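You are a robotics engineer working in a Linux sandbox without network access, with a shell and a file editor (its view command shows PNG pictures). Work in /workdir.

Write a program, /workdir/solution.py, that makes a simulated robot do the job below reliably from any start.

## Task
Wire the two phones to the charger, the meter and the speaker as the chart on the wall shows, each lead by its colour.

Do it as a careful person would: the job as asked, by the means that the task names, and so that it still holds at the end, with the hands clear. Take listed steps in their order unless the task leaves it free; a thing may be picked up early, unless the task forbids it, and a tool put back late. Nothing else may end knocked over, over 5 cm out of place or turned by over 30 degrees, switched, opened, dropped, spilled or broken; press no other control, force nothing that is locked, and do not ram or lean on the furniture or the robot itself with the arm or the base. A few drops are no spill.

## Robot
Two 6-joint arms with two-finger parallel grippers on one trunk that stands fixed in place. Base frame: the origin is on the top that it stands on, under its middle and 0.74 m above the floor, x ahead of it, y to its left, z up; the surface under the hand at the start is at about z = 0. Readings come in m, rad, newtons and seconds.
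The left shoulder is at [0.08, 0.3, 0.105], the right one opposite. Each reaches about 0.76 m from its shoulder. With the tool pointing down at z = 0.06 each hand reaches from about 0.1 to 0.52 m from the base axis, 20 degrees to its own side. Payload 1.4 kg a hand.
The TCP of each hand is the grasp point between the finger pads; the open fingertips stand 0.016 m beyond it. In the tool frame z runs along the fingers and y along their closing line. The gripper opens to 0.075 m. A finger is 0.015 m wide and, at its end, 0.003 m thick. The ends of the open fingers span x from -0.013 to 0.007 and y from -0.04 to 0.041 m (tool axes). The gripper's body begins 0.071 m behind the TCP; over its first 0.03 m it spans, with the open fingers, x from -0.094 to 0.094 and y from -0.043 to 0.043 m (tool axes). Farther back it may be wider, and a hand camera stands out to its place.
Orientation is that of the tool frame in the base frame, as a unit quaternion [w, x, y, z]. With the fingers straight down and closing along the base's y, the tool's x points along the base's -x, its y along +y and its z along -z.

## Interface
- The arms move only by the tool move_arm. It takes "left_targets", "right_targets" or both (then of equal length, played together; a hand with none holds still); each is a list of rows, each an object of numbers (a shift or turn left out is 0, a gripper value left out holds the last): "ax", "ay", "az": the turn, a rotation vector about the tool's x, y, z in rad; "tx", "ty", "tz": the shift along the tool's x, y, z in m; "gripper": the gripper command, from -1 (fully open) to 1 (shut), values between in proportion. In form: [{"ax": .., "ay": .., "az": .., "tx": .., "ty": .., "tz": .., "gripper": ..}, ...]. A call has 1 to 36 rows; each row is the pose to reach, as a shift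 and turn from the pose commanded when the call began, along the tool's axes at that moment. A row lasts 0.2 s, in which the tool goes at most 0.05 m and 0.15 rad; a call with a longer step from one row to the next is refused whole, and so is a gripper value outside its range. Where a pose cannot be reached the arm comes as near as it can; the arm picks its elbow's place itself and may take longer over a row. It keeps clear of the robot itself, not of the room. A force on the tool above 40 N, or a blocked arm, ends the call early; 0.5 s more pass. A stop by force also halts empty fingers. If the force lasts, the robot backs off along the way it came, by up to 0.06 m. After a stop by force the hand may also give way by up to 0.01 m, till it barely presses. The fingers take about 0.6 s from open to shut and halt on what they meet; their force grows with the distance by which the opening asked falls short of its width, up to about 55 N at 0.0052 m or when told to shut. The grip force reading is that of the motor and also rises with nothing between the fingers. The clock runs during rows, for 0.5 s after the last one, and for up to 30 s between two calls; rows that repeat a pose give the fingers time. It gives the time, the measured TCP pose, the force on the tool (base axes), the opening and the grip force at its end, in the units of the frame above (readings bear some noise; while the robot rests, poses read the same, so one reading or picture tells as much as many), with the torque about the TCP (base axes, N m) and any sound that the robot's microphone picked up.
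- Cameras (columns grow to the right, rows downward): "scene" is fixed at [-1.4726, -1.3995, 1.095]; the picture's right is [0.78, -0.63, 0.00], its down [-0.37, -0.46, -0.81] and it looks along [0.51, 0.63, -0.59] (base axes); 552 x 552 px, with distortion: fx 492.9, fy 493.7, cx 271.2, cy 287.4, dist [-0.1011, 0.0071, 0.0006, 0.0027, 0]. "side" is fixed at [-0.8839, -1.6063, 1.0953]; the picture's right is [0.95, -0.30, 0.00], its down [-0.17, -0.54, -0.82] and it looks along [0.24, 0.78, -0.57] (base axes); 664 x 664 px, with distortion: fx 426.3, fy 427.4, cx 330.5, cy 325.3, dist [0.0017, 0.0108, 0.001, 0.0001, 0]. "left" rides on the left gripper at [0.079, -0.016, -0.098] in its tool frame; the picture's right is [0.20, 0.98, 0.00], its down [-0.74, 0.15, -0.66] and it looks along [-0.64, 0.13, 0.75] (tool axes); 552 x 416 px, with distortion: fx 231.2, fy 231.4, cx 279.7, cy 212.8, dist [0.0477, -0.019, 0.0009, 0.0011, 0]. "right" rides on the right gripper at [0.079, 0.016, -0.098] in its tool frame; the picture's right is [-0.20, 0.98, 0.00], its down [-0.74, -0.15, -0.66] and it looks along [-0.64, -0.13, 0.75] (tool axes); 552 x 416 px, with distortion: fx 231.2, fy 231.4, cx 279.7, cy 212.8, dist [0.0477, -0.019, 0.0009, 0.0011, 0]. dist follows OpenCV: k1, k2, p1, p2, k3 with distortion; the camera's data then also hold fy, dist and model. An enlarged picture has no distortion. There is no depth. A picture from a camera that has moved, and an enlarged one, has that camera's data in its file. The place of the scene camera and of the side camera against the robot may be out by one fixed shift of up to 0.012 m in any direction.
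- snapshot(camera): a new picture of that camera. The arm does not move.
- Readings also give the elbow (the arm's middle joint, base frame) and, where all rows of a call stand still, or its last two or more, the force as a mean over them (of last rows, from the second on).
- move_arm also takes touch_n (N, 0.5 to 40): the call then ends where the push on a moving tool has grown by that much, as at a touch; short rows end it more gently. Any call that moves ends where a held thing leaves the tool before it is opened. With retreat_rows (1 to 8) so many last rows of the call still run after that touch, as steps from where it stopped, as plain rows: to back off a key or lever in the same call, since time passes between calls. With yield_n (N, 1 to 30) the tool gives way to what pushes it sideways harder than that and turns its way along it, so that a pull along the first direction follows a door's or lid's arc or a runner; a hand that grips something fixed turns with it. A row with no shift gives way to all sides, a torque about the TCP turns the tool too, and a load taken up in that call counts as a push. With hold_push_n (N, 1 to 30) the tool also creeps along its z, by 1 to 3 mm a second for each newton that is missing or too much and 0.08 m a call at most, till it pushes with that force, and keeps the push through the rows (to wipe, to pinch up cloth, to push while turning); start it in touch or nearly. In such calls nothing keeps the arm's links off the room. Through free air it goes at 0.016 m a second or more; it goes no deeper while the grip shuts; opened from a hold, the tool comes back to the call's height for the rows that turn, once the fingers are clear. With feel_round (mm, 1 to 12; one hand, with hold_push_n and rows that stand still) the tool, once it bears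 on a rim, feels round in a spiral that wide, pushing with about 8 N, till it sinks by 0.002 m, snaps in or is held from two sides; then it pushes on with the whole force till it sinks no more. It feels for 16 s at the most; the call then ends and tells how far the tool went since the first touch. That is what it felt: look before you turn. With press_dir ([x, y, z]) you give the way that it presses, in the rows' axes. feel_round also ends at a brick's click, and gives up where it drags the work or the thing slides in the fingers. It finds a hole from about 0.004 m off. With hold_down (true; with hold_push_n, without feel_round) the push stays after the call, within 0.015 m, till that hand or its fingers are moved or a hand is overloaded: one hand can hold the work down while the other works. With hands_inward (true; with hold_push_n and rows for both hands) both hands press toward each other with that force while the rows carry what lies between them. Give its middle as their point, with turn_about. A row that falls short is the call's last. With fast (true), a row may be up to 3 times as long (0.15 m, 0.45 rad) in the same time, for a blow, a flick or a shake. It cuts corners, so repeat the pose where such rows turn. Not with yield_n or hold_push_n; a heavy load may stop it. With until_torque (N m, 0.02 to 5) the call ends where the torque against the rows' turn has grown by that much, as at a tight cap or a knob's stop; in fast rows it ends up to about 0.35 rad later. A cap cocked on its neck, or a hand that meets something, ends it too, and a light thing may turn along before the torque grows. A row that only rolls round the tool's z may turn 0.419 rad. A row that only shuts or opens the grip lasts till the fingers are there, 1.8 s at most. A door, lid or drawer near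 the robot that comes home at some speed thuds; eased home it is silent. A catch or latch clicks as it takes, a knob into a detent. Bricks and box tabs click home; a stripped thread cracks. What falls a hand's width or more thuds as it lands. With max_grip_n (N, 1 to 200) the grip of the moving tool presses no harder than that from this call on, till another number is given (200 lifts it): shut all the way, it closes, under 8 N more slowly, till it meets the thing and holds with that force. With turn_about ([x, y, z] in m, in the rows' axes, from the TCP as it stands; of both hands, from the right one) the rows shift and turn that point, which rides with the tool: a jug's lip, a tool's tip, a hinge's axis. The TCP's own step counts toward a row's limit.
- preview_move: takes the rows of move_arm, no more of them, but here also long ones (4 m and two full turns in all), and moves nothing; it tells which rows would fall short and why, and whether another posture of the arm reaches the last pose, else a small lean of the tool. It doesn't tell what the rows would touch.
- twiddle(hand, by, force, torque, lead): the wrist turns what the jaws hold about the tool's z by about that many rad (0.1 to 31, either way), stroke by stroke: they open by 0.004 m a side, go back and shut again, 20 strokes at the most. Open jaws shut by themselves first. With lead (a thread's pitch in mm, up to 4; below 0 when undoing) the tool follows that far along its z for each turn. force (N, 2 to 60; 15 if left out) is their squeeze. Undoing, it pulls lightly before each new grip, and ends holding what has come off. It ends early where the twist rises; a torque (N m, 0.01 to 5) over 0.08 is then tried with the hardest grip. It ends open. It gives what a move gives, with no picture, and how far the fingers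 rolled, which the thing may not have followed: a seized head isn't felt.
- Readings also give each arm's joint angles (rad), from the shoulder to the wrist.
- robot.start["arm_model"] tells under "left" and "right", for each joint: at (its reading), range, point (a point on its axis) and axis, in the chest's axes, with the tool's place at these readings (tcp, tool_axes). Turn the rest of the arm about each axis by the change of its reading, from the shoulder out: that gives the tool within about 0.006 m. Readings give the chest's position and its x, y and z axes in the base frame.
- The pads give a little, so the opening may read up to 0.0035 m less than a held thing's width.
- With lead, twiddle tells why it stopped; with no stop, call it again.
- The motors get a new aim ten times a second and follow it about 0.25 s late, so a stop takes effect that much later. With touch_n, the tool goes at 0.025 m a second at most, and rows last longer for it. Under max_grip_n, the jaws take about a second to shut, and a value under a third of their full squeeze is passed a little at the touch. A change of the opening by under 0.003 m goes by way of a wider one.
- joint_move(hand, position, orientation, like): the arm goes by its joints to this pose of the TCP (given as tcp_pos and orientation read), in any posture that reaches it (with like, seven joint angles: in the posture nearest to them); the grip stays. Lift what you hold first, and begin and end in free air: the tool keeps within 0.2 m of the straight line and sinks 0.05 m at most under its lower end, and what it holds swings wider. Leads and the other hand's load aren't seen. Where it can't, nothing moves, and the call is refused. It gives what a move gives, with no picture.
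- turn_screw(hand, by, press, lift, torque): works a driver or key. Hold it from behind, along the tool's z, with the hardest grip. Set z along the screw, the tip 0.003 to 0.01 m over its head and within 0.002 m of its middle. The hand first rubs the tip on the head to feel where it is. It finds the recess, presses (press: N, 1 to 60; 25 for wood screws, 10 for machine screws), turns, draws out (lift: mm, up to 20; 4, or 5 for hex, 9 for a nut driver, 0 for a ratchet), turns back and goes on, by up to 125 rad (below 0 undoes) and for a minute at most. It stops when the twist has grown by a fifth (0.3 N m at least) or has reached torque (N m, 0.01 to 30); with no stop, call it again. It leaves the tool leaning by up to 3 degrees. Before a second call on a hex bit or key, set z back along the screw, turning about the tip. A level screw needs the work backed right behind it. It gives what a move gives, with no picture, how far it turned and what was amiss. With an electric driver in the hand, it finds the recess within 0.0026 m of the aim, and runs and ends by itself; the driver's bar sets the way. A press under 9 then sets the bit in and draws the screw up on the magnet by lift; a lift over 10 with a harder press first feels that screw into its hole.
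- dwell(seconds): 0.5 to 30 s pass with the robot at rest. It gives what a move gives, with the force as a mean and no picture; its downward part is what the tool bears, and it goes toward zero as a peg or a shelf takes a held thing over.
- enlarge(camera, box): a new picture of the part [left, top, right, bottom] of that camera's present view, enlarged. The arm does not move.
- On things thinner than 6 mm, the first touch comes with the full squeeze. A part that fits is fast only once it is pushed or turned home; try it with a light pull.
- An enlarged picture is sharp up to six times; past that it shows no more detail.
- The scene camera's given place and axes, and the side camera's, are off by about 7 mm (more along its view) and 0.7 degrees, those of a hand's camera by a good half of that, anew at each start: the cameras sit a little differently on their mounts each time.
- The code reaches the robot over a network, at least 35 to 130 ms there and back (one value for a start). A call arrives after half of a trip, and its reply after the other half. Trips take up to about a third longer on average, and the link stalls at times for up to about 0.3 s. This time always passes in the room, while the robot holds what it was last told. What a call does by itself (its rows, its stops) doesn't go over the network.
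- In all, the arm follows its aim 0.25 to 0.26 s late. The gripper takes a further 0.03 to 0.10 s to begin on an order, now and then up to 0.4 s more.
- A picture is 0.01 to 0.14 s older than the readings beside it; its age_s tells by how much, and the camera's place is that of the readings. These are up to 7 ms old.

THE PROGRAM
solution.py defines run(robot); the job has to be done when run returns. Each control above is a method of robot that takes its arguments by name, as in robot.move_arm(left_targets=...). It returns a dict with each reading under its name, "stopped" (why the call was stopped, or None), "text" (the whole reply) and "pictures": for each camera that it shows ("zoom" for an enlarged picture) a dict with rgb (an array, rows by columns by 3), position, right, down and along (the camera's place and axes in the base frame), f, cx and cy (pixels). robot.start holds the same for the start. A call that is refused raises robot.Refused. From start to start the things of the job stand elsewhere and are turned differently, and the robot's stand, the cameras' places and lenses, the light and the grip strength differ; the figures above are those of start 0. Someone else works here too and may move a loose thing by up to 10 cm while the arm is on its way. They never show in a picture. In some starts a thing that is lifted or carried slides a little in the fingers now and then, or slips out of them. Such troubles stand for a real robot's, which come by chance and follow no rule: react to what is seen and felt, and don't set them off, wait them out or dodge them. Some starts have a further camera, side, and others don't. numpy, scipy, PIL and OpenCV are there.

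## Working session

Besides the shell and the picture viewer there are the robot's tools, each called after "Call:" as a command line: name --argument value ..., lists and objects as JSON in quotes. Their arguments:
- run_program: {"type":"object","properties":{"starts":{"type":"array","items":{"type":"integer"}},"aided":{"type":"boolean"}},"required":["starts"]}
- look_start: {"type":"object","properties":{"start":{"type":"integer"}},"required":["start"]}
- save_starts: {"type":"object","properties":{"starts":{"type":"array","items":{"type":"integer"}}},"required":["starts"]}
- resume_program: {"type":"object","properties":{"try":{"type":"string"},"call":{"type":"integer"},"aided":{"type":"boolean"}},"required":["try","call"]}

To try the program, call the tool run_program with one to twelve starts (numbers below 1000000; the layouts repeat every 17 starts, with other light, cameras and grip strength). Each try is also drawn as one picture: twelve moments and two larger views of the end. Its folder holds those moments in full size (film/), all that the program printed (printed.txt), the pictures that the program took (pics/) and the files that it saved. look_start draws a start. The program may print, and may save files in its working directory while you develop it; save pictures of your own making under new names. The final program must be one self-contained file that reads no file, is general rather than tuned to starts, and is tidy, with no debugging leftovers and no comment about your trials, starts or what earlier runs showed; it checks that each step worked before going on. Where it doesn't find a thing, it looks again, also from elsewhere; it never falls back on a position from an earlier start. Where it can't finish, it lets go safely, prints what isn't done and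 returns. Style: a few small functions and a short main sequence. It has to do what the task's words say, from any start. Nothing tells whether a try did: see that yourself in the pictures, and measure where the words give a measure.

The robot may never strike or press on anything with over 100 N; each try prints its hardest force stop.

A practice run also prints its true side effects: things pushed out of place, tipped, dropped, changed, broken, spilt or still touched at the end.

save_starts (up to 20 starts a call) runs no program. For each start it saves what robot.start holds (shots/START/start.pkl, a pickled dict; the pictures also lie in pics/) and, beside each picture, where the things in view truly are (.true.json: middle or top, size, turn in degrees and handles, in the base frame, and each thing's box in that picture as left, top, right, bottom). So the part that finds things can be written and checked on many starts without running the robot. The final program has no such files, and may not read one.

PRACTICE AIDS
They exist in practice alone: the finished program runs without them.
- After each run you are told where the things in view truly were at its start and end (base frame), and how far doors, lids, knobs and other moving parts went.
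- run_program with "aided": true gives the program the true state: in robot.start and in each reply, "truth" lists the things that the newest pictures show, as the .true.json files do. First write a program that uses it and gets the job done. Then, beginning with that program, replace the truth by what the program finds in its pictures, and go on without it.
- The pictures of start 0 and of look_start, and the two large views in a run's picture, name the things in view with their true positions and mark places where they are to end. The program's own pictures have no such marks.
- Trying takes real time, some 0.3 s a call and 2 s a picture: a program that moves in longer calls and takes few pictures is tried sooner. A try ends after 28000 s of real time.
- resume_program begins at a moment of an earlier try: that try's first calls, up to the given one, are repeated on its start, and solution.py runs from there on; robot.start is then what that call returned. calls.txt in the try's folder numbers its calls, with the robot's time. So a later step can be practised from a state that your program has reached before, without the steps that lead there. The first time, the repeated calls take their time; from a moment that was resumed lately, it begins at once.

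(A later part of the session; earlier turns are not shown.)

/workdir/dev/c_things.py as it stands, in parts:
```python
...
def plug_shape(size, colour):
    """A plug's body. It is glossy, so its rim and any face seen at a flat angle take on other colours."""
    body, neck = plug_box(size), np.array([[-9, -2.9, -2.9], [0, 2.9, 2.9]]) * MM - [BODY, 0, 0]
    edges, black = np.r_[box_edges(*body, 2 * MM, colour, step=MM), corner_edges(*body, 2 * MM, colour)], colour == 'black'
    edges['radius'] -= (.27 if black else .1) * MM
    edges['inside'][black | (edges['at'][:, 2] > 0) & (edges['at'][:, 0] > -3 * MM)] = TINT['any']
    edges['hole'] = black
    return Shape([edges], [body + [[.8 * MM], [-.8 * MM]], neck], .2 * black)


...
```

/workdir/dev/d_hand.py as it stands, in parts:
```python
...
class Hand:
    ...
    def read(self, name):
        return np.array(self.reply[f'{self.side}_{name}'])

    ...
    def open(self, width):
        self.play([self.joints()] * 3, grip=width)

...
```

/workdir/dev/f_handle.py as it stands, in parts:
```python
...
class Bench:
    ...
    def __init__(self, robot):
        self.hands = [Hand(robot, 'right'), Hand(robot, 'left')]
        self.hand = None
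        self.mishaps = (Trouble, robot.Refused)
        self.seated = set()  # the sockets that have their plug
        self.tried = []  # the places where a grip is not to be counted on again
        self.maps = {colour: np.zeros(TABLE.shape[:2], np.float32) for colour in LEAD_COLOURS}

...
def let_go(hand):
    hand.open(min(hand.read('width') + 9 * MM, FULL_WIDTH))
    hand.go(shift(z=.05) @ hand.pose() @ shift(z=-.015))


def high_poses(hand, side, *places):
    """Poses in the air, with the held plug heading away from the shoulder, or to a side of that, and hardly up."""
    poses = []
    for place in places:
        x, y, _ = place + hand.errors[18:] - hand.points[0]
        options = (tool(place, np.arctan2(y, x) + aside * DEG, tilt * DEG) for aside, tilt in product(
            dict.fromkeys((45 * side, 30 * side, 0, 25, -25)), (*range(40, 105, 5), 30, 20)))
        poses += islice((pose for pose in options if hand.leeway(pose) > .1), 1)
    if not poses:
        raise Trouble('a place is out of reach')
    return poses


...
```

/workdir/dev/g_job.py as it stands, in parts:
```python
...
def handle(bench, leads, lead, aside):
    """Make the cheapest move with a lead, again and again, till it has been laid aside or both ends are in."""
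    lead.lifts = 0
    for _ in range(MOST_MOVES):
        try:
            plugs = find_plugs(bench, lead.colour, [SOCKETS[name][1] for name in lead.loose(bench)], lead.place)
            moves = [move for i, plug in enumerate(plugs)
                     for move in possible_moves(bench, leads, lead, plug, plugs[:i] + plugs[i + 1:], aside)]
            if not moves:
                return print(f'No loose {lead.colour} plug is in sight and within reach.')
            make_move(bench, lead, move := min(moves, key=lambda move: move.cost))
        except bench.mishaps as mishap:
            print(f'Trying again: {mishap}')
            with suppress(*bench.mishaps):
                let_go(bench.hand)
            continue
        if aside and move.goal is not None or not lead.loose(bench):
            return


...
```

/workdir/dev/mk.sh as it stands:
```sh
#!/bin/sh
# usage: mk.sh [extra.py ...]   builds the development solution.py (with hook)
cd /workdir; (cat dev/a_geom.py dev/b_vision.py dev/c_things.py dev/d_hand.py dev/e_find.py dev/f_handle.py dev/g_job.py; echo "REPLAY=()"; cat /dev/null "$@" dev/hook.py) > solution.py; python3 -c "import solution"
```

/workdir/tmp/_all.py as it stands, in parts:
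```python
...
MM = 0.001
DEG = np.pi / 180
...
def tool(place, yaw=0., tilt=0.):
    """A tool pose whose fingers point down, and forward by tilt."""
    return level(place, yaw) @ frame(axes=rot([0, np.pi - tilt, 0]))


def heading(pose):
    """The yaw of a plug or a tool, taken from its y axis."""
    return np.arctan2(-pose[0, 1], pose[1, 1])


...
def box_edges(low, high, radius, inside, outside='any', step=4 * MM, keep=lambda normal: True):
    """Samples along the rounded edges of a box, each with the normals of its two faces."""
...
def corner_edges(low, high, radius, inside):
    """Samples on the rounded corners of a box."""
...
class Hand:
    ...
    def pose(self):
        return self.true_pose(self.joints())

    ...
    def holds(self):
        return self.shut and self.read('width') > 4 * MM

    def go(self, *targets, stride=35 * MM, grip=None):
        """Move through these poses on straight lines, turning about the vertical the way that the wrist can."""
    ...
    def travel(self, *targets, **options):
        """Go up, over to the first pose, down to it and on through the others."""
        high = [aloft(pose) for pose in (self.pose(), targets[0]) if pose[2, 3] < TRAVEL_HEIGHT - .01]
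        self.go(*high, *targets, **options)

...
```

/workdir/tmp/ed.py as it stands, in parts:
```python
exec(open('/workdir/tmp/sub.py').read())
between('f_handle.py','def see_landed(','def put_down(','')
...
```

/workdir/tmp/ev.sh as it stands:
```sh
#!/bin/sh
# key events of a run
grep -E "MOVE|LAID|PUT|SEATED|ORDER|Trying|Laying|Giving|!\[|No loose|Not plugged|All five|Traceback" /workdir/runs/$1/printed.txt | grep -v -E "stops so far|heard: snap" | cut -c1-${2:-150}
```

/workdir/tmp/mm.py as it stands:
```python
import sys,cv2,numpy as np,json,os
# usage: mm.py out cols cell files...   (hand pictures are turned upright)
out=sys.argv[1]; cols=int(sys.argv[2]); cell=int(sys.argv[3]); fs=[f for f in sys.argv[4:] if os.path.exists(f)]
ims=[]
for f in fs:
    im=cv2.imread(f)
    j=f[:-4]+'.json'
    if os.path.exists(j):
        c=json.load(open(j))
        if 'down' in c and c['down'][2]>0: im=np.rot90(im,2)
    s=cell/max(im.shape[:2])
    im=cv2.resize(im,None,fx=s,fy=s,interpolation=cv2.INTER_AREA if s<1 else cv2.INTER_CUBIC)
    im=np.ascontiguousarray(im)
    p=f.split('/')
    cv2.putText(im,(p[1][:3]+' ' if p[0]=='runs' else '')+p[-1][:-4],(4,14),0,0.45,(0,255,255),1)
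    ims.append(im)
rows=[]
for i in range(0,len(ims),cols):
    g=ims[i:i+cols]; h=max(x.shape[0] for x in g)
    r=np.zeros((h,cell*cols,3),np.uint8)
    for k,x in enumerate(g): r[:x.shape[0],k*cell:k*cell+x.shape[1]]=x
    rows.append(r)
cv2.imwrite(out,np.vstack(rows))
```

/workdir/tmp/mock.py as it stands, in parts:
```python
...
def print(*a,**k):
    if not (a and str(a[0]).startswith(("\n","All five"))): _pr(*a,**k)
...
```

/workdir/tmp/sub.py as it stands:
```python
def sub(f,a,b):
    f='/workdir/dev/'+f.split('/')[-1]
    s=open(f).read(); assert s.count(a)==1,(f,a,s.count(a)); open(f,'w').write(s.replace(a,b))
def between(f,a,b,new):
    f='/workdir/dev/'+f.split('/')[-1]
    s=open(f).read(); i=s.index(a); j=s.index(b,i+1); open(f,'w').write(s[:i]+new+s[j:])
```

```bash
cd /workdir; for s in 52 19 22 28; do echo == $s; sh tmp/ev.sh 029_start$s 150 | grep -v ORDER; done
```

```text
== 52
[43] MOVE orange meter IN (13, 8) [-76.7 67.1 3.9 | -0.5 -0.1 19.7] False left 22 0 cost 0.92 [-100.  310.] 65.2
[50] LAID -1 [-120.  390.]
[54] PUT [-120.  310.    4.] 0 0.0
[70] MOVE black speaker AUX (10, 10) [-164.2 195.3 3.3 | -1.0 5.9 -9.3] False left -10 0 cost 1.49 [  0. 155.] 124.5
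[77] LAID 1 [-120.   80.]
[81] PUT [-120.  160.    4.] 0 0.0
[89] MOVE black white phone jack (10, 10) [-103.8 109.6 4.5 | 0.0 -2.0 -14.2] True left 40 0 cost 0.13 None 167.7
[115] SEATED white phone jack
[120] MOVE black speaker AUX (10, 10) [-77.6 185.1 4.9 | -0.2 -0.9 27.4] True left 40 0 cost 0.13 None 207.1
[152] SEATED speaker AUX
[166] MOVE red speaker 5 V (11, 11) [-93.5 -1.6 4.8 | 0.3 0.0 -10.5] False left 22 0 cost 1.01 [  0. 195.] 270.4
[173] LAID 1 [-100.   50.]
[177] PUT [-120.  130.    4.] 0 0.072
[185] MOVE red speaker 5 V (11, 11) [-104.3 131.7 4.8 | -0.2 3.1 -2.8] True left 40 0 cost 0.03 None 314.1
[219] SEATED speaker 5 V
[224] MOVE red charger 5 V (11, 11) [-103.1 54.5 5.0 | 0.7 0.2 -36.4] True left 40 0 cost 0.13 None 362.0
[248] SEATED charger 5 V
[261] MOVE blue white phone USB (13, 8) [-109.2 -268.4 4.0 | 0.2 1.3 18.6] False right 22 0 cost 1.12 [0.   3.15] 411.8
[268] LAID 1 [-120.  -70.]
[272] PUT [-130.    0.    4.] 0 0.017
[281] MOVE blue white phone USB (13, 8) [-115.5 -4.0 3.1 | 0.7 0.3 -12.3] True left 40 0 cost 0.03 None 466.5
[307] SEATED white phone USB
[312] MOVE blue charger 1 (16, 9) [-113.2 -52.1 3.9 | 2.2 0.5 -45.7] True left 40 0 cost 0.10 None 508.4
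[336] SEATED charger 1
[349] MOVE purple pink phone USB (13, 8) [-111.9 -191.2 3.6 | -0.6 0.6 -20.6] False right 22 0 cost 1.07 [   0. -263.] 558.7
[356] LAID -1 [ -80. -190.]
[360] PUT [-120. -270.    4.] 0 0.0
[368] MOVE purple meter OUT (16, 9) [-90.4 -210.6 4.6 | -0.6 1.7 9.3] True right 40 0 cost 0.10 None 601.7
[392] SEATED meter OUT
[397] MOVE purple pink phone USB (13, 8) [-86.7 -287.9 3.0 | 1.8 0.1 -34.7] True right 40 0 cost 0.13 None 638.4
[421] SEATED pink phone USB
[434] MOVE orange meter IN (13, 8) [-103.0 310.4 4.5 | 1.2 -0.2 5.9] False left 22 0 cost 1.24 [   0. -146.] 687.3
[441] LAID -1 [-120.  -80.]
[445] PUT [-120. -140.    4.] 0 0.023
[453] MOVE orange charger 2 (16, 9) [-109.8 -95.4 3.2 | -0.5 1.1 16.5] True left 40 0 cost 0.10 None 736.7
[485] SEATED charger 2
[490] MOVE orange meter IN (13, 8) [-65.1 -160.5 3.8 | 0.2 0.6 -21.8] True left 40 0 cost 0.13 None 783.0
[518] SEATED meter IN
All five leads are plugged in.
== 19
[43] MOVE orange charger 2 (16, 9) [-45.6 95.4 4.9 | -1.4 0.4 6.4] False left 22 0 cost 0.94 [-100.  390.] 69.5
[50] LAID 1 [-120.  310.]
[54] PUT [-120.  390.    4.] 0 0.0
[70] MOVE black speaker AUX (10, 10) [-51.3 210.8 4.9 | -3.5 -1.1 -25.5] False left 22 0 cost 0.91 [  0. 155.] 134.4
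[77] LAID 1 [-120.   70.]
[81] PUT [-120.  150.    4.] 0 0.0
[89] MOVE black speaker AUX (10, 10) [-106.4 149.7 4.8 | -3.6 -1.3 -9.5] True left 40 0 cost 0.13 None 180.7
[113] SEATED speaker AUX
[123] MOVE black white phone jack (10, 10) [-103.5 61.9 6.3 | 0.8 -0.5 -37.8] True left 40 0 cost 0.13 None 223.5
[151] SEATED white phone jack
[165] MOVE red speaker 5 V (11, 11) [-104.8 -29.7 5.3 | 0.2 1.6 -12.3] False left 22 0 cost 1.08 [  0. 195.] 287.4
[172] LAID 1 [-120.   50.]
[176] PUT [-110.  140.    4.] 0 0.072
[184] MOVE red speaker 5 V (11, 11) [-96.5 139.9 5.0 | -0.3 4.2 -3.0] True left 40 0 cost 0.03 None 331.6
[216] SEATED speaker 5 V
[221] MOVE red charger 5 V (11, 11) [-111.2 45.0 4.8 | 0.7 -0.5 -48.6] True left 40 0 cost 0.13 None 381.0
[251] SEATED charger 5 V
[264] MOVE blue charger 1 (16, 9) [-151.0 -286.5 3.9 | -0.1 0.9 -12.2] False left 22 0 cost 1.51 [  0. -40.] 434.5
[272] LAID -1 [-140.   10.]
[276] PUT [-110.  -50.    4.] 0 0.028
[284] MOVE blue white phone USB (13, 8) [-128.4 8.5 4.0 | -1.9 1.3 30.0] True left 40 0 cost 0.03 None 496.2
[312] SEATED white phone USB
[317] MOVE blue charger 1 (16, 9) [-80.9 -48.8 4.8 | 2.5 0.9 -34.8] True left 40 0 cost 0.10 None 541.1
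[343] SEATED charger 1
[356] MOVE purple pink phone USB (13, 8) [-73.4 -173.2 3.4 | -0.2 0.3 -23.6] False right 22 0 cost 1.37 [   0. -263.] 597.0
[363] LAID -1 [-130. -210.]
[367] PUT [-120. -290.    4.] 0 0.0
[375] MOVE purple meter OUT (16, 9) [-123.2 -225.6 3.9 | -0.5 0.7 23.0] True right 40 0 cost 0.10 None 641.0
[405] SEATED meter OUT
[410] MOVE purple pink phone USB (13, 8) [-85.9 -299.2 3.8 | 1.6 0.7 -38.3] True right 40 0 cost 0.13 None 690.5
[434] SEATED pink phone USB
[447] MOVE orange meter IN (13, 8) [-109.1 327.3 5.1 | -1.8 0.7 -17.8] False left 22 0 cost 1.11 [   0. -146.] 743.6
[454] LAID -1 [-120.  -80.]
[458] PUT [-120. -150.    4.] 0 0.012
[466] MOVE orange charger 2 (16, 9) [-110.9 -85.6 4.4 | -0.5 1.3 19.6] True left 40 0 cost 0.10 None 794.3
[496] SEATED charger 2
[501] MOVE orange meter IN (13, 8) [-74.0 -169.5 3.6 | 1.0 1.4 -25.6] True left 40 0 cost 0.13 None 840.0
[535] SEATED meter IN
All five leads are plugged in.
== 22
[43] MOVE black white phone jack (10, 10) [-85.4 127.5 4.5 | -0.1 -2.4 -25.4] False left 22 0 cost 0.97 [ 0. 97.] 63.7
[50] LAID -1 [-120.  180.]
[54] PUT [-130.  120.    4.] 0 0.03
[62] MOVE black white phone jack (10, 10) [-119.7 122.9 4.9 | -0.6 -0.3 9.4] True left 40 0 cost 0.13 None 109.5
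[88] SEATED white phone jack
[93] MOVE black speaker AUX (10, 10) [-90.2 189.3 4.9 | 1.6 0.1 32.5] True left 40 0 cost 0.13 None 149.3
[119] SEATED speaker AUX
[132] MOVE orange charger 2 (16, 9) [-81.5 85.1 4.5 | -0.7 0.7 31.1] False left 22 0 cost 1.23 [-100.  390.] 195.1
[140] LAID 1 [-120.  310.]
[144] PUT [-120.  390.    4.] 0 0.0
[159] MOVE red speaker 5 V (11, 11) [-112.2 -11.4 4.6 | 0.2 0.1 -7.8] False left 22 0 cost 1.03 [  0. 195.] 267.3
[167] LAID 1 [-110.  130.]
[171] PUT [-120.  230.    4.] 0 0.024
[179] MOVE red speaker 5 V (11, 11) [-105.8 231.4 3.8 | 0.2 0.5 -0.9] True left 40 0 cost 0.13 None 319.7
[209] SEATED speaker 5 V
[214] MOVE red charger 5 V (11, 11) [-97.0 108.2 4.5 | 0.8 3.1 -32.2] True left 40 0 cost 0.03 None 363.8
[240] SEATED charger 5 V
[253] MOVE blue white phone USB (13, 8) [-143.8 -217.8 3.7 | -1.5 1.3 -2.1] False right 22 0 cost 1.34 [ 0. 70.] 413.2
[260] LAID 1 [-120.  -10.]
[264] PUT [-180.   40.    4.] 0 0.072
[272] MOVE blue charger 1 (16, 9) [-149.5 2.8 4.0 | 0.8 0.8 -2.6] True right 40 0 cost -0.00 None 459.0
[296] SEATED charger 1
[301] MOVE blue white phone USB (13, 8) [-134.0 69.4 3.3 | 0.6 1.5 59.5] True right 40 0 cost 0.03 None 494.1
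Laying a plug down again: one blue plug has shifted in the fingers
[310] PUT [-130.   10.    4.] 0 0.05
[317] MOVE blue white phone USB (13, 8) [-100.4 32.0 4.0 | -2.4 1.2 38.0] True right 40 0 cost 0.03 None 522.9
[343] SEATED white phone USB
[357] MOVE purple pink phone USB (13, 8) [-40.0 -192.8 3.5 | -0.9 0.3 12.8] False right 22 0 cost 0.94 [   0. -263.] 579.5
[364] LAID -1 [-120. -190.]
[368] PUT [-120. -270.    4.] 0 0.0
[376] MOVE purple meter OUT (16, 9) [-118.5 -194.1 3.8 | -0.4 1.0 23.8] True right 40 0 cost 0.10 None 621.1
[402] SEATED meter OUT
[407] MOVE purple pink phone USB (13, 8) [-90.7 -284.7 2.9 | 1.6 0.0 -29.5] True right 40 0 cost 0.13 None 662.0
[431] SEATED pink phone USB
[444] MOVE orange meter IN (13, 8) [-105.7 336.8 6.3 | 0.0 1.7 -9.2] False left 22 0 cost 1.11 [  0.   -98.96] 708.6
[451] LAID -1 [-100.   10.]
[455] PUT [-120.  -80.    4.] 0 0.017
[463] MOVE orange meter IN (13, 8) [-93.3 -71.0 5.4 | 25.5 -6.1 -44.6] True right 40 0 cost 0.13 None 703.6
[490] SEATED meter IN
[495] MOVE orange charger 2 (16, 9) [-93.0 3.6 4.6 | 3.7 6.9 40.7] True right 40 0 cost -0.00 None 809.4
[521] SEATED charger 2
All five leads are plugged in.
== 28
[43] MOVE orange meter IN (13, 8) [-84.9 36.0 3.5 | 0.7 0.9 -5.2] False left 22 0 cost 0.85 [-100.  310.] 67.2
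[50] LAID -1 [-120.  390.]
[54] PUT [-120.  310.    4.] 0 0.0
[70] MOVE black speaker AUX (10, 10) [-87.5 210.0 5.3 | -1.8 -1.6 -9.5] False left 22 0 cost 0.92 [  0. 155.] 125.0
[77] LAID 1 [-90.  70.]
[81] PUT [-90. 150.   4.] 0 0.03
[89] MOVE black speaker AUX (10, 10) [-75.7 147.8 5.0 | -1.7 -1.3 -11.6] True left 40 0 cost 0.13 None 169.5
[121] SEATED speaker AUX
[126] MOVE black white phone jack (10, 10) [-70.8 76.2 5.2 | -0.4 -1.3 -19.8] True left 40 0 cost 0.13 None 217.0
[156] SEATED white phone jack
[170] MOVE red speaker 5 V (11, 11) [-128.5 -19.1 4.8 | -0.7 3.0 21.3] False left 22 0 cost 1.00 [  0. 195.] 277.3
[177] LAID 1 [-90.  50.]
[181] PUT [-110.  230.    4.] 0 0.105
[189] MOVE red speaker 5 V (11, 11) [-96.9 229.8 6.5 | -0.7 -1.0 0.0] True left 40 0 cost 0.13 None 321.4
[215] SEATED speaker 5 V
[220] MOVE red charger 5 V (11, 11) [-76.0 54.6 3.0 | 1.2 1.1 -30.6] True left 40 0 cost 0.13 None 360.4
[252] SEATED charger 5 V
[265] MOVE blue white phone USB (13, 8) [-108.2 -254.7 2.5 | -0.7 0.6 18.1] False left 22 0 cost 1.06 [ 0. 70.] 411.6
[273] LAID 1 [-80. -10.]
[277] PUT [-80. 140.   4.] 0 0.151
[285] MOVE blue charger 1 (16, 9) [-70.0 -12.1 3.3 | 1.1 0.4 -36.9] True left 40 0 cost -0.00 None 471.5
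[313] SEATED charger 1
[318] MOVE blue white phone USB (13, 8) [-62.1 142.5 3.7 | -0.6 5.9 36.5] True left 40 0 cost 0.03 None 515.6
[346] SEATED white phone USB
[359] MOVE purple meter OUT (16, 9) [-54.5 -132.4 3.0 | -1.5 0.4 -65.7] False left 22 0 cost 1.27 [   0. -186.] 563.8
[367] LAID 1 [-120. -270.]
[371] PUT [-150. -210.    4.] 0 0.043
[380] MOVE purple meter OUT (16, 9) [-134.5 -208.7 2.5 | 0.6 0.0 -9.1] True right 40 0 cost 0.10 None 625.9
[412] SEATED meter OUT
[417] MOVE purple pink phone USB (13, 8) [-109.2 -287.1 3.2 | 2.0 1.3 -46.0] True left 40 0 cost 0.13 None 622.1
[448] SEATED pink phone USB
[462] MOVE orange charger 2 (16, 9) [-112.5 379.9 3.8 | -0.4 0.2 20.4] False left 22 0 cost 1.17 [  0. -82.] 740.6
[469] LAID 1 [-120. -140.]
[473] PUT [-120.  -70.    4.] 0 0.016
[481] MOVE orange charger 2 (16, 9) [-103.8 -69.7 3.0 | 0.5 0.4 -10.5] True left 40 0 cost 0.10 None 783.4
[509] SEATED charger 2
[514] MOVE orange meter IN (13, 8) [-96.4 -166.1 2.6 | 1.6 0.5 -35.0] True left 40 0 cost 0.13 None 825.1
[544] SEATED meter IN
All five leads are plugged in.
```

```bash
cd /workdir; F=""; for s in 52 19 22 28; do F="$F $(ls runs/029_start$s/d*_over.jpg | tail -3 | tr '\n' ' ')"; done; python3 tmp/mm.py tmp/m.jpg 3 440 $F; for s in 52 19 22 28; do grep inspect runs/029_start$s/printed.txt | awk '{printf "%s/%s ", $(NF-1), $NF}'; echo; done
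```

```text
0.99/84 0.75/87 0.89/61 0.95/60 0.88/88 1.0/88 1.0/94 0.84/95 0.99/87 0.98/62 
0.77/71 0.85/84 0.84/87 0.79/43 1.0/94 0.96/73 0.89/88 0.97/75 0.91/87 0.8/84 
0.8/95 0.95/58 1.0/87 0.98/88 1.0/94 1.0/63 0.95/87 0.95/84 0.92/85 0.98/49 
0.91/76 0.92/60 0.75/87 0.98/84 0.91/88 0.98/94 1.0/62 0.9/87 0.72/87 0.89/72 
```

View /workdir/tmp/m.jpg

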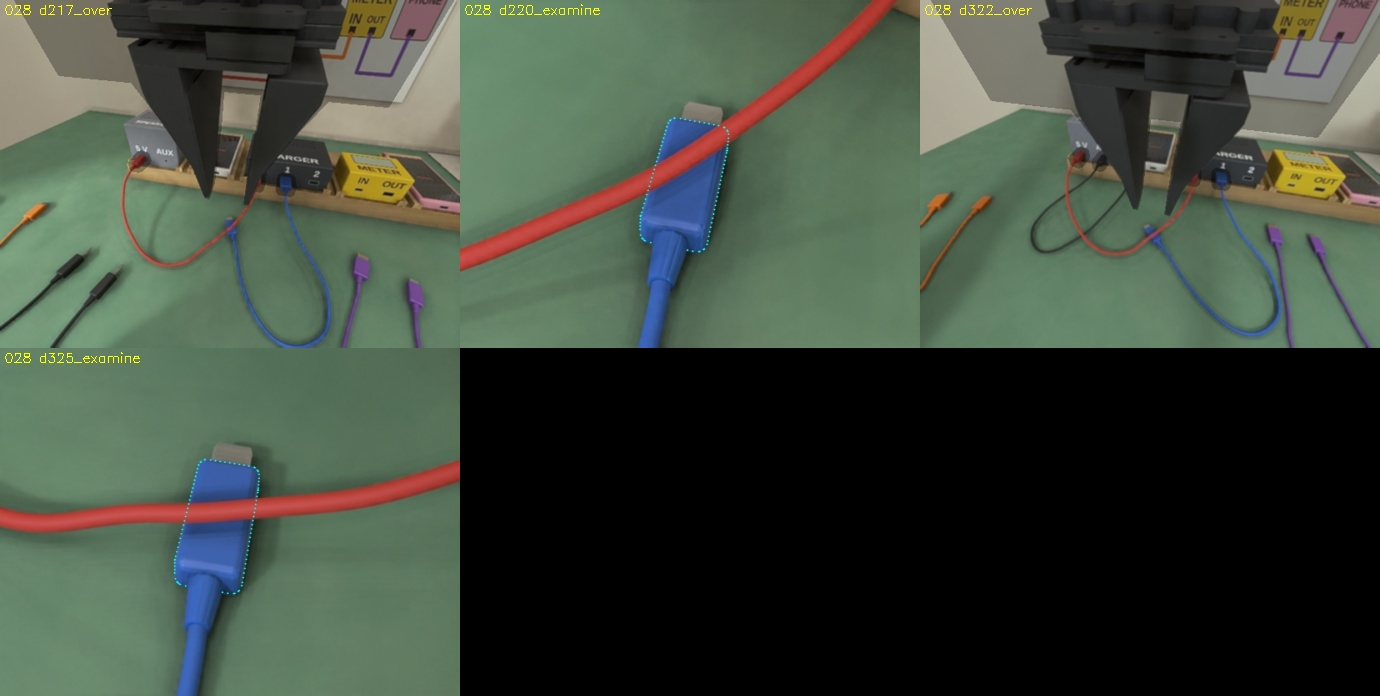

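```bash
cd /workdir && cp -r dev dev_old9 && cat > dev/final.sh <<'E'
#!/bin/sh
# builds the final solution.py (no hook, no #D lines) into $1
cd /workdir; cat dev/a_geom.py dev/b_vision.py dev/c_things.py dev/d_hand.py dev/e_find.py dev/f_handle.py dev/g_job.py | grep -v '#D$' > ${1:-solution.py}
E
sh dev/final.sh tmp/final.py; wc -l tmp/final.py; awk 'length>120{print FILENAME": "FNR": "length}' tmp/final.py; grep -nE "say\(|show\(|fmt\(" tmp/final.py; python3 -m pyflakes tmp/final.py 2>&1 | head; python3 -m pycodestyle --max-line-length=120 tmp/final.py 2>&1 | head; python3 - <<'E'
import ast,re
src=open('/workdir/tmp/final.py').read(); t=ast.parse(src)
names=[]
for n in ast.walk(t):
    if isinstance(n,(ast.FunctionDef,ast.ClassDef)): names.append(n.name)
for n in t.body:
    if isinstance(n,ast.Assign):
        for x in ast.walk(n.targets[0]):
            if isinstance(x,ast.Name): names.append(x.id)
    if isinstance(n,(ast.Import,ast.ImportFrom)): names+= [a.asname or a.name for a in n.names]
for k in names:
    c=len(re.findall(r'\b%s\b'%k,src))
    if c<2: print('unused',k)
print(sorted(((n.end_lineno-n.lineno+1,n.name) for n in ast.walk(t) if isinstance(n,ast.FunctionDef)),reverse=True)[:14], sum(isinstance(n,ast.FunctionDef) for n in ast.walk(t)))
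E
```

```text
1365 tmp/final.py
tmp/final.py: 370: 123
python3.13: No module named pyflakes
python3.13: No module named pycodestyle
[(39, 'push'), (30, 'possible_moves'), (28, 'fit'), (23, 'make_move'), (22, 'calibrate_eye'), (21, 'put_down'), (21, 'pick'), (20, 'find_edges'), (18, 'handle'), (17, 'run'), (17, 'examine'), (16, 'look_over'), (16, 'look_close'), (16, 'leeway')] 128
```

```bash
cd /workdir && python3 - <<'E'
exec(open('/workdir/tmp/sub.py').read())
sub('c_things.py',"""    edges, black = np.r_[box_edges(*body, 2 * MM, colour, step=MM), corner_edges(*body, 2 * MM, colour)], colour == 'black'
""","""    edges = np.r_[box_edges(*body, 2 * MM, colour, step=MM), corner_edges(*body, 2 * MM, colour)]
    black = colour == 'black'
""")
f='f_handle.py'
sub(f,"self.mishaps = (Trouble, robot.Refused)","self.mishaps = (Trouble, robot.Refused, np.linalg.LinAlgError)")
sub(f,'''def high_poses(''','''def free_hand(bench):
    """After a mishap, lower what the hand still holds to the table in front of the shelf, and let go."""
    hand = bench.hand
    x, y, z = hand.pose()[:3, 3]
    with suppress(*bench.mishaps):
        if hand.holds() and z > .035:
            hand.travel(tool((min(x, -.1), y, .025), heading(hand.pose()), 22 * DEG))
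    with suppress(*bench.mishaps):
        let_go(hand)


def high_poses(''')
sub('g_job.py','''            with suppress(*bench.mishaps):
                let_go(bench.hand)
''','''            free_hand(bench)
''')
E
sh dev/mk.sh
```

```text
(no output)
```

Call:
run_program --starts '[38,43,30,49]'

```text
start 38: the program ran to its end; ended at 840 s after 563 calls; force stops 0; side effects: none; picture: runs/030_start38/film.png
truly, at the start (base frame, m): black lead middle [0.182, 0.202, 0.002]; orange lead middle [0.283, 0.109, 0.002]; orange plug middle [0.374, 0.164, 0.005], turned -74.0 degrees; orange plug middle [0.387, 0.111, 0.004], turned -74.0 degrees; red lead middle [0.237, 0.015, 0.002]; purple lead middle [0.276, -0.109, 0.003]; purple plug middle [0.375, -0.069, 0.005], turned -84.0 degrees; purple plug middle [0.38, -0.123, 0.004], turned -84.0 degrees; blue lead middle [0.197, -0.127, 0.002]; blue plug middle [0.297, -0.161, 0.005], turned -94.0 degrees; test speaker middle [0.499, 0.225, 0.066], turned -90.0 degrees; guide disc middle [0.46, -0.385, 0.009], turned -90.0 degrees; purple swivel cap middle [0.308, -0.378, 0.007], turned -90.0 degrees; lock knob middle [0.365, -0.43, 0.009], turned -90.0 degrees; pink phone middle [0.531, -0.213, 0.038], turned -90.0 degrees; green swivel cap middle [0.308, -0.426, 0.007], turned -90.0 degrees
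truly, at the end (base frame, m): black lead middle [0.351, 0.175, 0.021]; black plug middle [0.452, 0.147, 0.037], turned -90.0 degrees; orange lead middle [0.353, -0.063, 0.024]; orange plug middle [0.452, -0.032, 0.046], turned -90.0 degrees; orange plug middle [0.45, -0.096, 0.046], turned -90.0 degrees; red lead middle [0.361, 0.148, 0.027]; purple lead middle [0.352, -0.173, 0.022]; purple plug middle [0.451, -0.136, 0.046], turned -90.0 degrees; purple plug middle [0.45, -0.213, 0.037], turned -90.0 degrees; blue lead middle [0.369, 0.077, 0.028]; blue plug middle [0.449, 0.12, 0.037], turned 90.0 degrees; blue plug middle [0.452, 0.01, 0.046], turned 90.0 degrees; orange swivel cap middle [0.26, -0.426, 0.007], turned -90.0 degrees; blue swivel cap middle [0.26, -0.378, 0.007], turned -90.0 degrees; green swivel cap middle [0.308, -0.426, 0.007], turned -90.0 degrees; purple swivel cap middle [0.308, -0.378, 0.007], turned -90.0 degrees
                                                                                                                                                                                                                                                                                                                                                                                                                                                                                                                                                                                                                                                                                                                                                                                                                                                                                                                                                                                                                                                                                                                                                                                                                                                                                                                                                                                                                                                                                                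                                                                                                                                                                                                                                                                                                                                                                                                                                                                                                                                                                                                                                                                                                                                                                                                                                                                                                                                                                                                                                                                                                  .

start 43: the program ran to its end; ended at 768 s after 532 calls; force stops 0; side effects: none; picture: runs/030_start43/film.png
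truly, at the start (base frame, m): black lead middle [0.253, 0.245, 0.002]; black plug middle [0.32, 0.33, 0.005], turned -53.0 degrees; black plug middle [0.353, 0.286, 0.005], turned -53.0 degrees; orange lead middle [0.309, 0.143, 0.002]; orange plug middle [0.399, 0.197, 0.005], turned -72.0 degrees; orange plug middle [0.415, 0.146, 0.004], turned -73.0 degrees; red lead middle [0.296, 0.061, 0.002]; red plug middle [0.395, 0.101, 0.006], turned -83.0 degrees; red plug middle [0.402, 0.047, 0.006], turned -83.0 degrees; purple lead middle [0.264, -0.02, 0.002]; purple plug middle [0.37, -0.023, 0.005], turned -107.0 degrees; purple plug middle [0.353, -0.075, 0.004], turned -107.0 degrees; blue lead middle [0.235, -0.184, 0.002]; blue plug middle [0.338, -0.168, 0.004], turned -96.0 degrees; blue plug middle [0.333, -0.222, 0.005], turned -96.0 degrees; test speaker middle [0.499, 0.275, 0.066], turned -90.0 degrees
truly, at the end (base frame, m): black lead middle [0.352, 0.225, 0.021]; black plug middle [0.454, 0.255, 0.046], turned -90.0 degrees; black plug middle [0.454, 0.197, 0.037], turned -90.0 degrees; orange lead middle [0.352, -0.013, 0.024]; orange plug middle [0.45, 0.018, 0.046], turned -90.0 degrees; orange plug middle [0.45, -0.046, 0.046], turned -90.0 degrees; red lead middle [0.361, 0.199, 0.027]; red plug middle [0.452, 0.295, 0.046], turned -90.0 degrees; red plug middle [0.452, 0.102, 0.046], turned -90.0 degrees; purple lead middle [0.352, -0.122, 0.022]; purple plug middle [0.451, -0.086, 0.046], turned -90.0 degrees; purple plug middle [0.45, -0.163, 0.038], turned -90.0 degrees; blue lead middle [0.353, 0.116, 0.022]; orange swivel cap middle [0.26, -0.376, 0.007], turned -90.0 degrees; green swivel cap middle [0.308, -0.376, 0.007], turned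 -90.0 degrees; blue swivel cap middle [0.26, -0.328, 0.007], turned -90.0 degrees
                                                                                                                                                                                                                                                                                                                                                                                                                                                                                                                                                                                                                                                                                                                                                                                                                                                                                                                                                                                                                                                                                                                                                                                                                                                                                                                                                                                                                                                                                                                                                                                                                                                                                                                                                                                                                                                                                                                                                                                                                                                                                                                                                                                                                                                                                                                                                                                                             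                                                                                                                                                                                     .

start 30: the program ran to its end; ended at 977 s after 612 calls; force stops 0; side effects: none; picture: runs/030_start30/film.png
truly, at the start (base frame, m): black lead middle [0.301, 0.293, 0.002]; black plug middle [0.403, 0.259, 0.005], turned -123.0 degrees; black plug middle [0.374, 0.213, 0.005], turned -123.0 degrees; orange lead middle [0.253, 0.078, 0.003]; orange plug middle [0.355, 0.136, 0.005], turned -70.0 degrees; orange plug middle [0.344, 0.074, 0.004], turned -69.0 degrees; red lead middle [0.256, 0.006, 0.003]; red plug middle [0.351, 0.018, 0.006], turned -104.0 degrees; red plug middle [0.362, -0.038, 0.006], turned -100.0 degrees; purple lead middle [0.295, -0.106, 0.002]; purple plug middle [0.397, -0.078, 0.005], turned -89.0 degrees; purple plug middle [0.397, -0.132, 0.004], turned -89.0 degrees; blue lead middle [0.254, -0.189, 0.002]; blue plug middle [0.358, -0.186, 0.004], turned -103.0 degrees; blue plug middle [0.347, -0.239, 0.005], turned -103.0 degrees; test speaker middle [0.499, 0.225, 0.066], turned -90.0 degrees
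truly, at the end (base frame, m): black lead middle [0.361, 0.167, 0.021]; black plug middle [0.454, 0.147, 0.037], turned -90.0 degrees; black plug middle [0.454, 0.205, 0.046], turned -90.0 degrees; orange lead middle [0.353, -0.063, 0.024]; orange plug middle [0.451, -0.032, 0.046], turned -90.0 degrees; orange plug middle [0.45, -0.096, 0.046], turned -90.0 degrees; red lead middle [0.362, 0.148, 0.028]; red plug middle [0.452, 0.052, 0.046], turned 90.0 degrees; red plug middle [0.452, 0.245, 0.046], turned 91.0 degrees; purple lead middle [0.352, -0.172, 0.022]; purple plug middle [0.451, -0.136, 0.046], turned -90.0 degrees; purple plug middle [0.45, -0.214, 0.038], turned -90.0 degrees; blue lead middle [0.353, 0.058, 0.022]; blue plug middle [0.45, 0.12, 0.038], turned -90.0 degrees; blue plug middle [0.451, 0.01, 0.046], turned -90.0 degrees; orange swivel cap middle [0.26, -0.426, 0.007], turned -90.0 degrees
                                                                                                                                                                                                                                                                                                                                                                                                                                                                                                                                                                                                                                                                                                                                                                                                                                                                                                                                                                                                                                                                                                                                                                                                                                                                                                                                                                                                                                                                                                                         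                                                                                                                                                                                                                                                                                                                                                                                                                                                                                                                                                                                                                                                                                                                                                                                                                                                                                                                                                                                                                                                                         .

start 49: the program ran to its end; ended at 1115 s after 709 calls; force stops 0; side effects: none; picture: runs/030_start49/film.png
truly, at the start (base frame, m): black lead middle [0.277, 0.17, 0.003]; black plug middle [0.368, 0.229, 0.005], turned -71.0 degrees; black plug middle [0.386, 0.179, 0.005], turned -71.0 degrees; orange lead middle [0.286, 0.105, 0.003]; orange plug middle [0.391, 0.092, 0.005], turned -110.0 degrees; orange plug middle [0.37, 0.043, 0.004], turned -111.0 degrees; red lead middle [0.258, -0.039, 0.002]; red plug middle [0.364, -0.03, 0.006], turned -100.0 degrees; red plug middle [0.354, -0.083, 0.006], turned -100.0 degrees; purple lead middle [0.286, -0.182, 0.004]; purple plug middle [0.376, -0.132, 0.005],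 turned -78.0 degrees; purple plug middle [0.392, -0.182, 0.004], turned -80.0 degrees; blue lead middle [0.3, -0.233, 0.002]; blue plug middle [0.401, -0.261, 0.004], turned -120.0 degrees; blue plug middle [0.374, -0.308, 0.005], turned -121.0 degrees; pink phone middle [0.531, -0.263, 0.038], turned -90.0 degrees
truly, at the end (base frame, m): black lead middle [0.352, 0.129, 0.021]; black plug middle [0.454, 0.155, 0.046], turned -90.0 degrees; black plug middle [0.454, 0.097, 0.038], turned -90.0 degrees; orange lead middle [0.353, -0.111, 0.024]; orange plug middle [0.452, -0.082, 0.046], turned -90.0 degrees; orange plug middle [0.45, -0.146, 0.046], turned -90.0 degrees; red lead middle [0.366, 0.101, 0.028]; red plug middle [0.452, 0.002, 0.046], turned 67.0 degrees; red plug middle [0.452, 0.195, 0.046], turned 90.0 degrees; purple lead middle [0.352, -0.222, 0.022]; purple plug middle [0.451, -0.186, 0.046], turned -90.0 degrees; purple plug middle [0.45, -0.263, 0.038], turned -90.0 degrees; blue lead middle [0.353, 0.009, 0.023]; blue plug middle [0.45, 0.07, 0.038], turned -90.0 degrees; blue plug middle [0.452, -0.04, 0.046], turned -90.0 degrees; blue swivel cap middle [0.26, -0.428, 0.007], turned -90.0 degrees
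                                                                                                                                                                                                                                                                                                                                                                                                                                                                                                                                                                                                                                                                                                                                                                                                                                                                                                                                                                                                                                                                                                                                                                                                                                                                                                                                                                                                                                                                                                                                                                                                                                                                                                                                                                                                                                                                                                                                                                                                                                                                                                                                                                                                                                                                                                                                                                                                                                                                                                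                                                                                                  .
```

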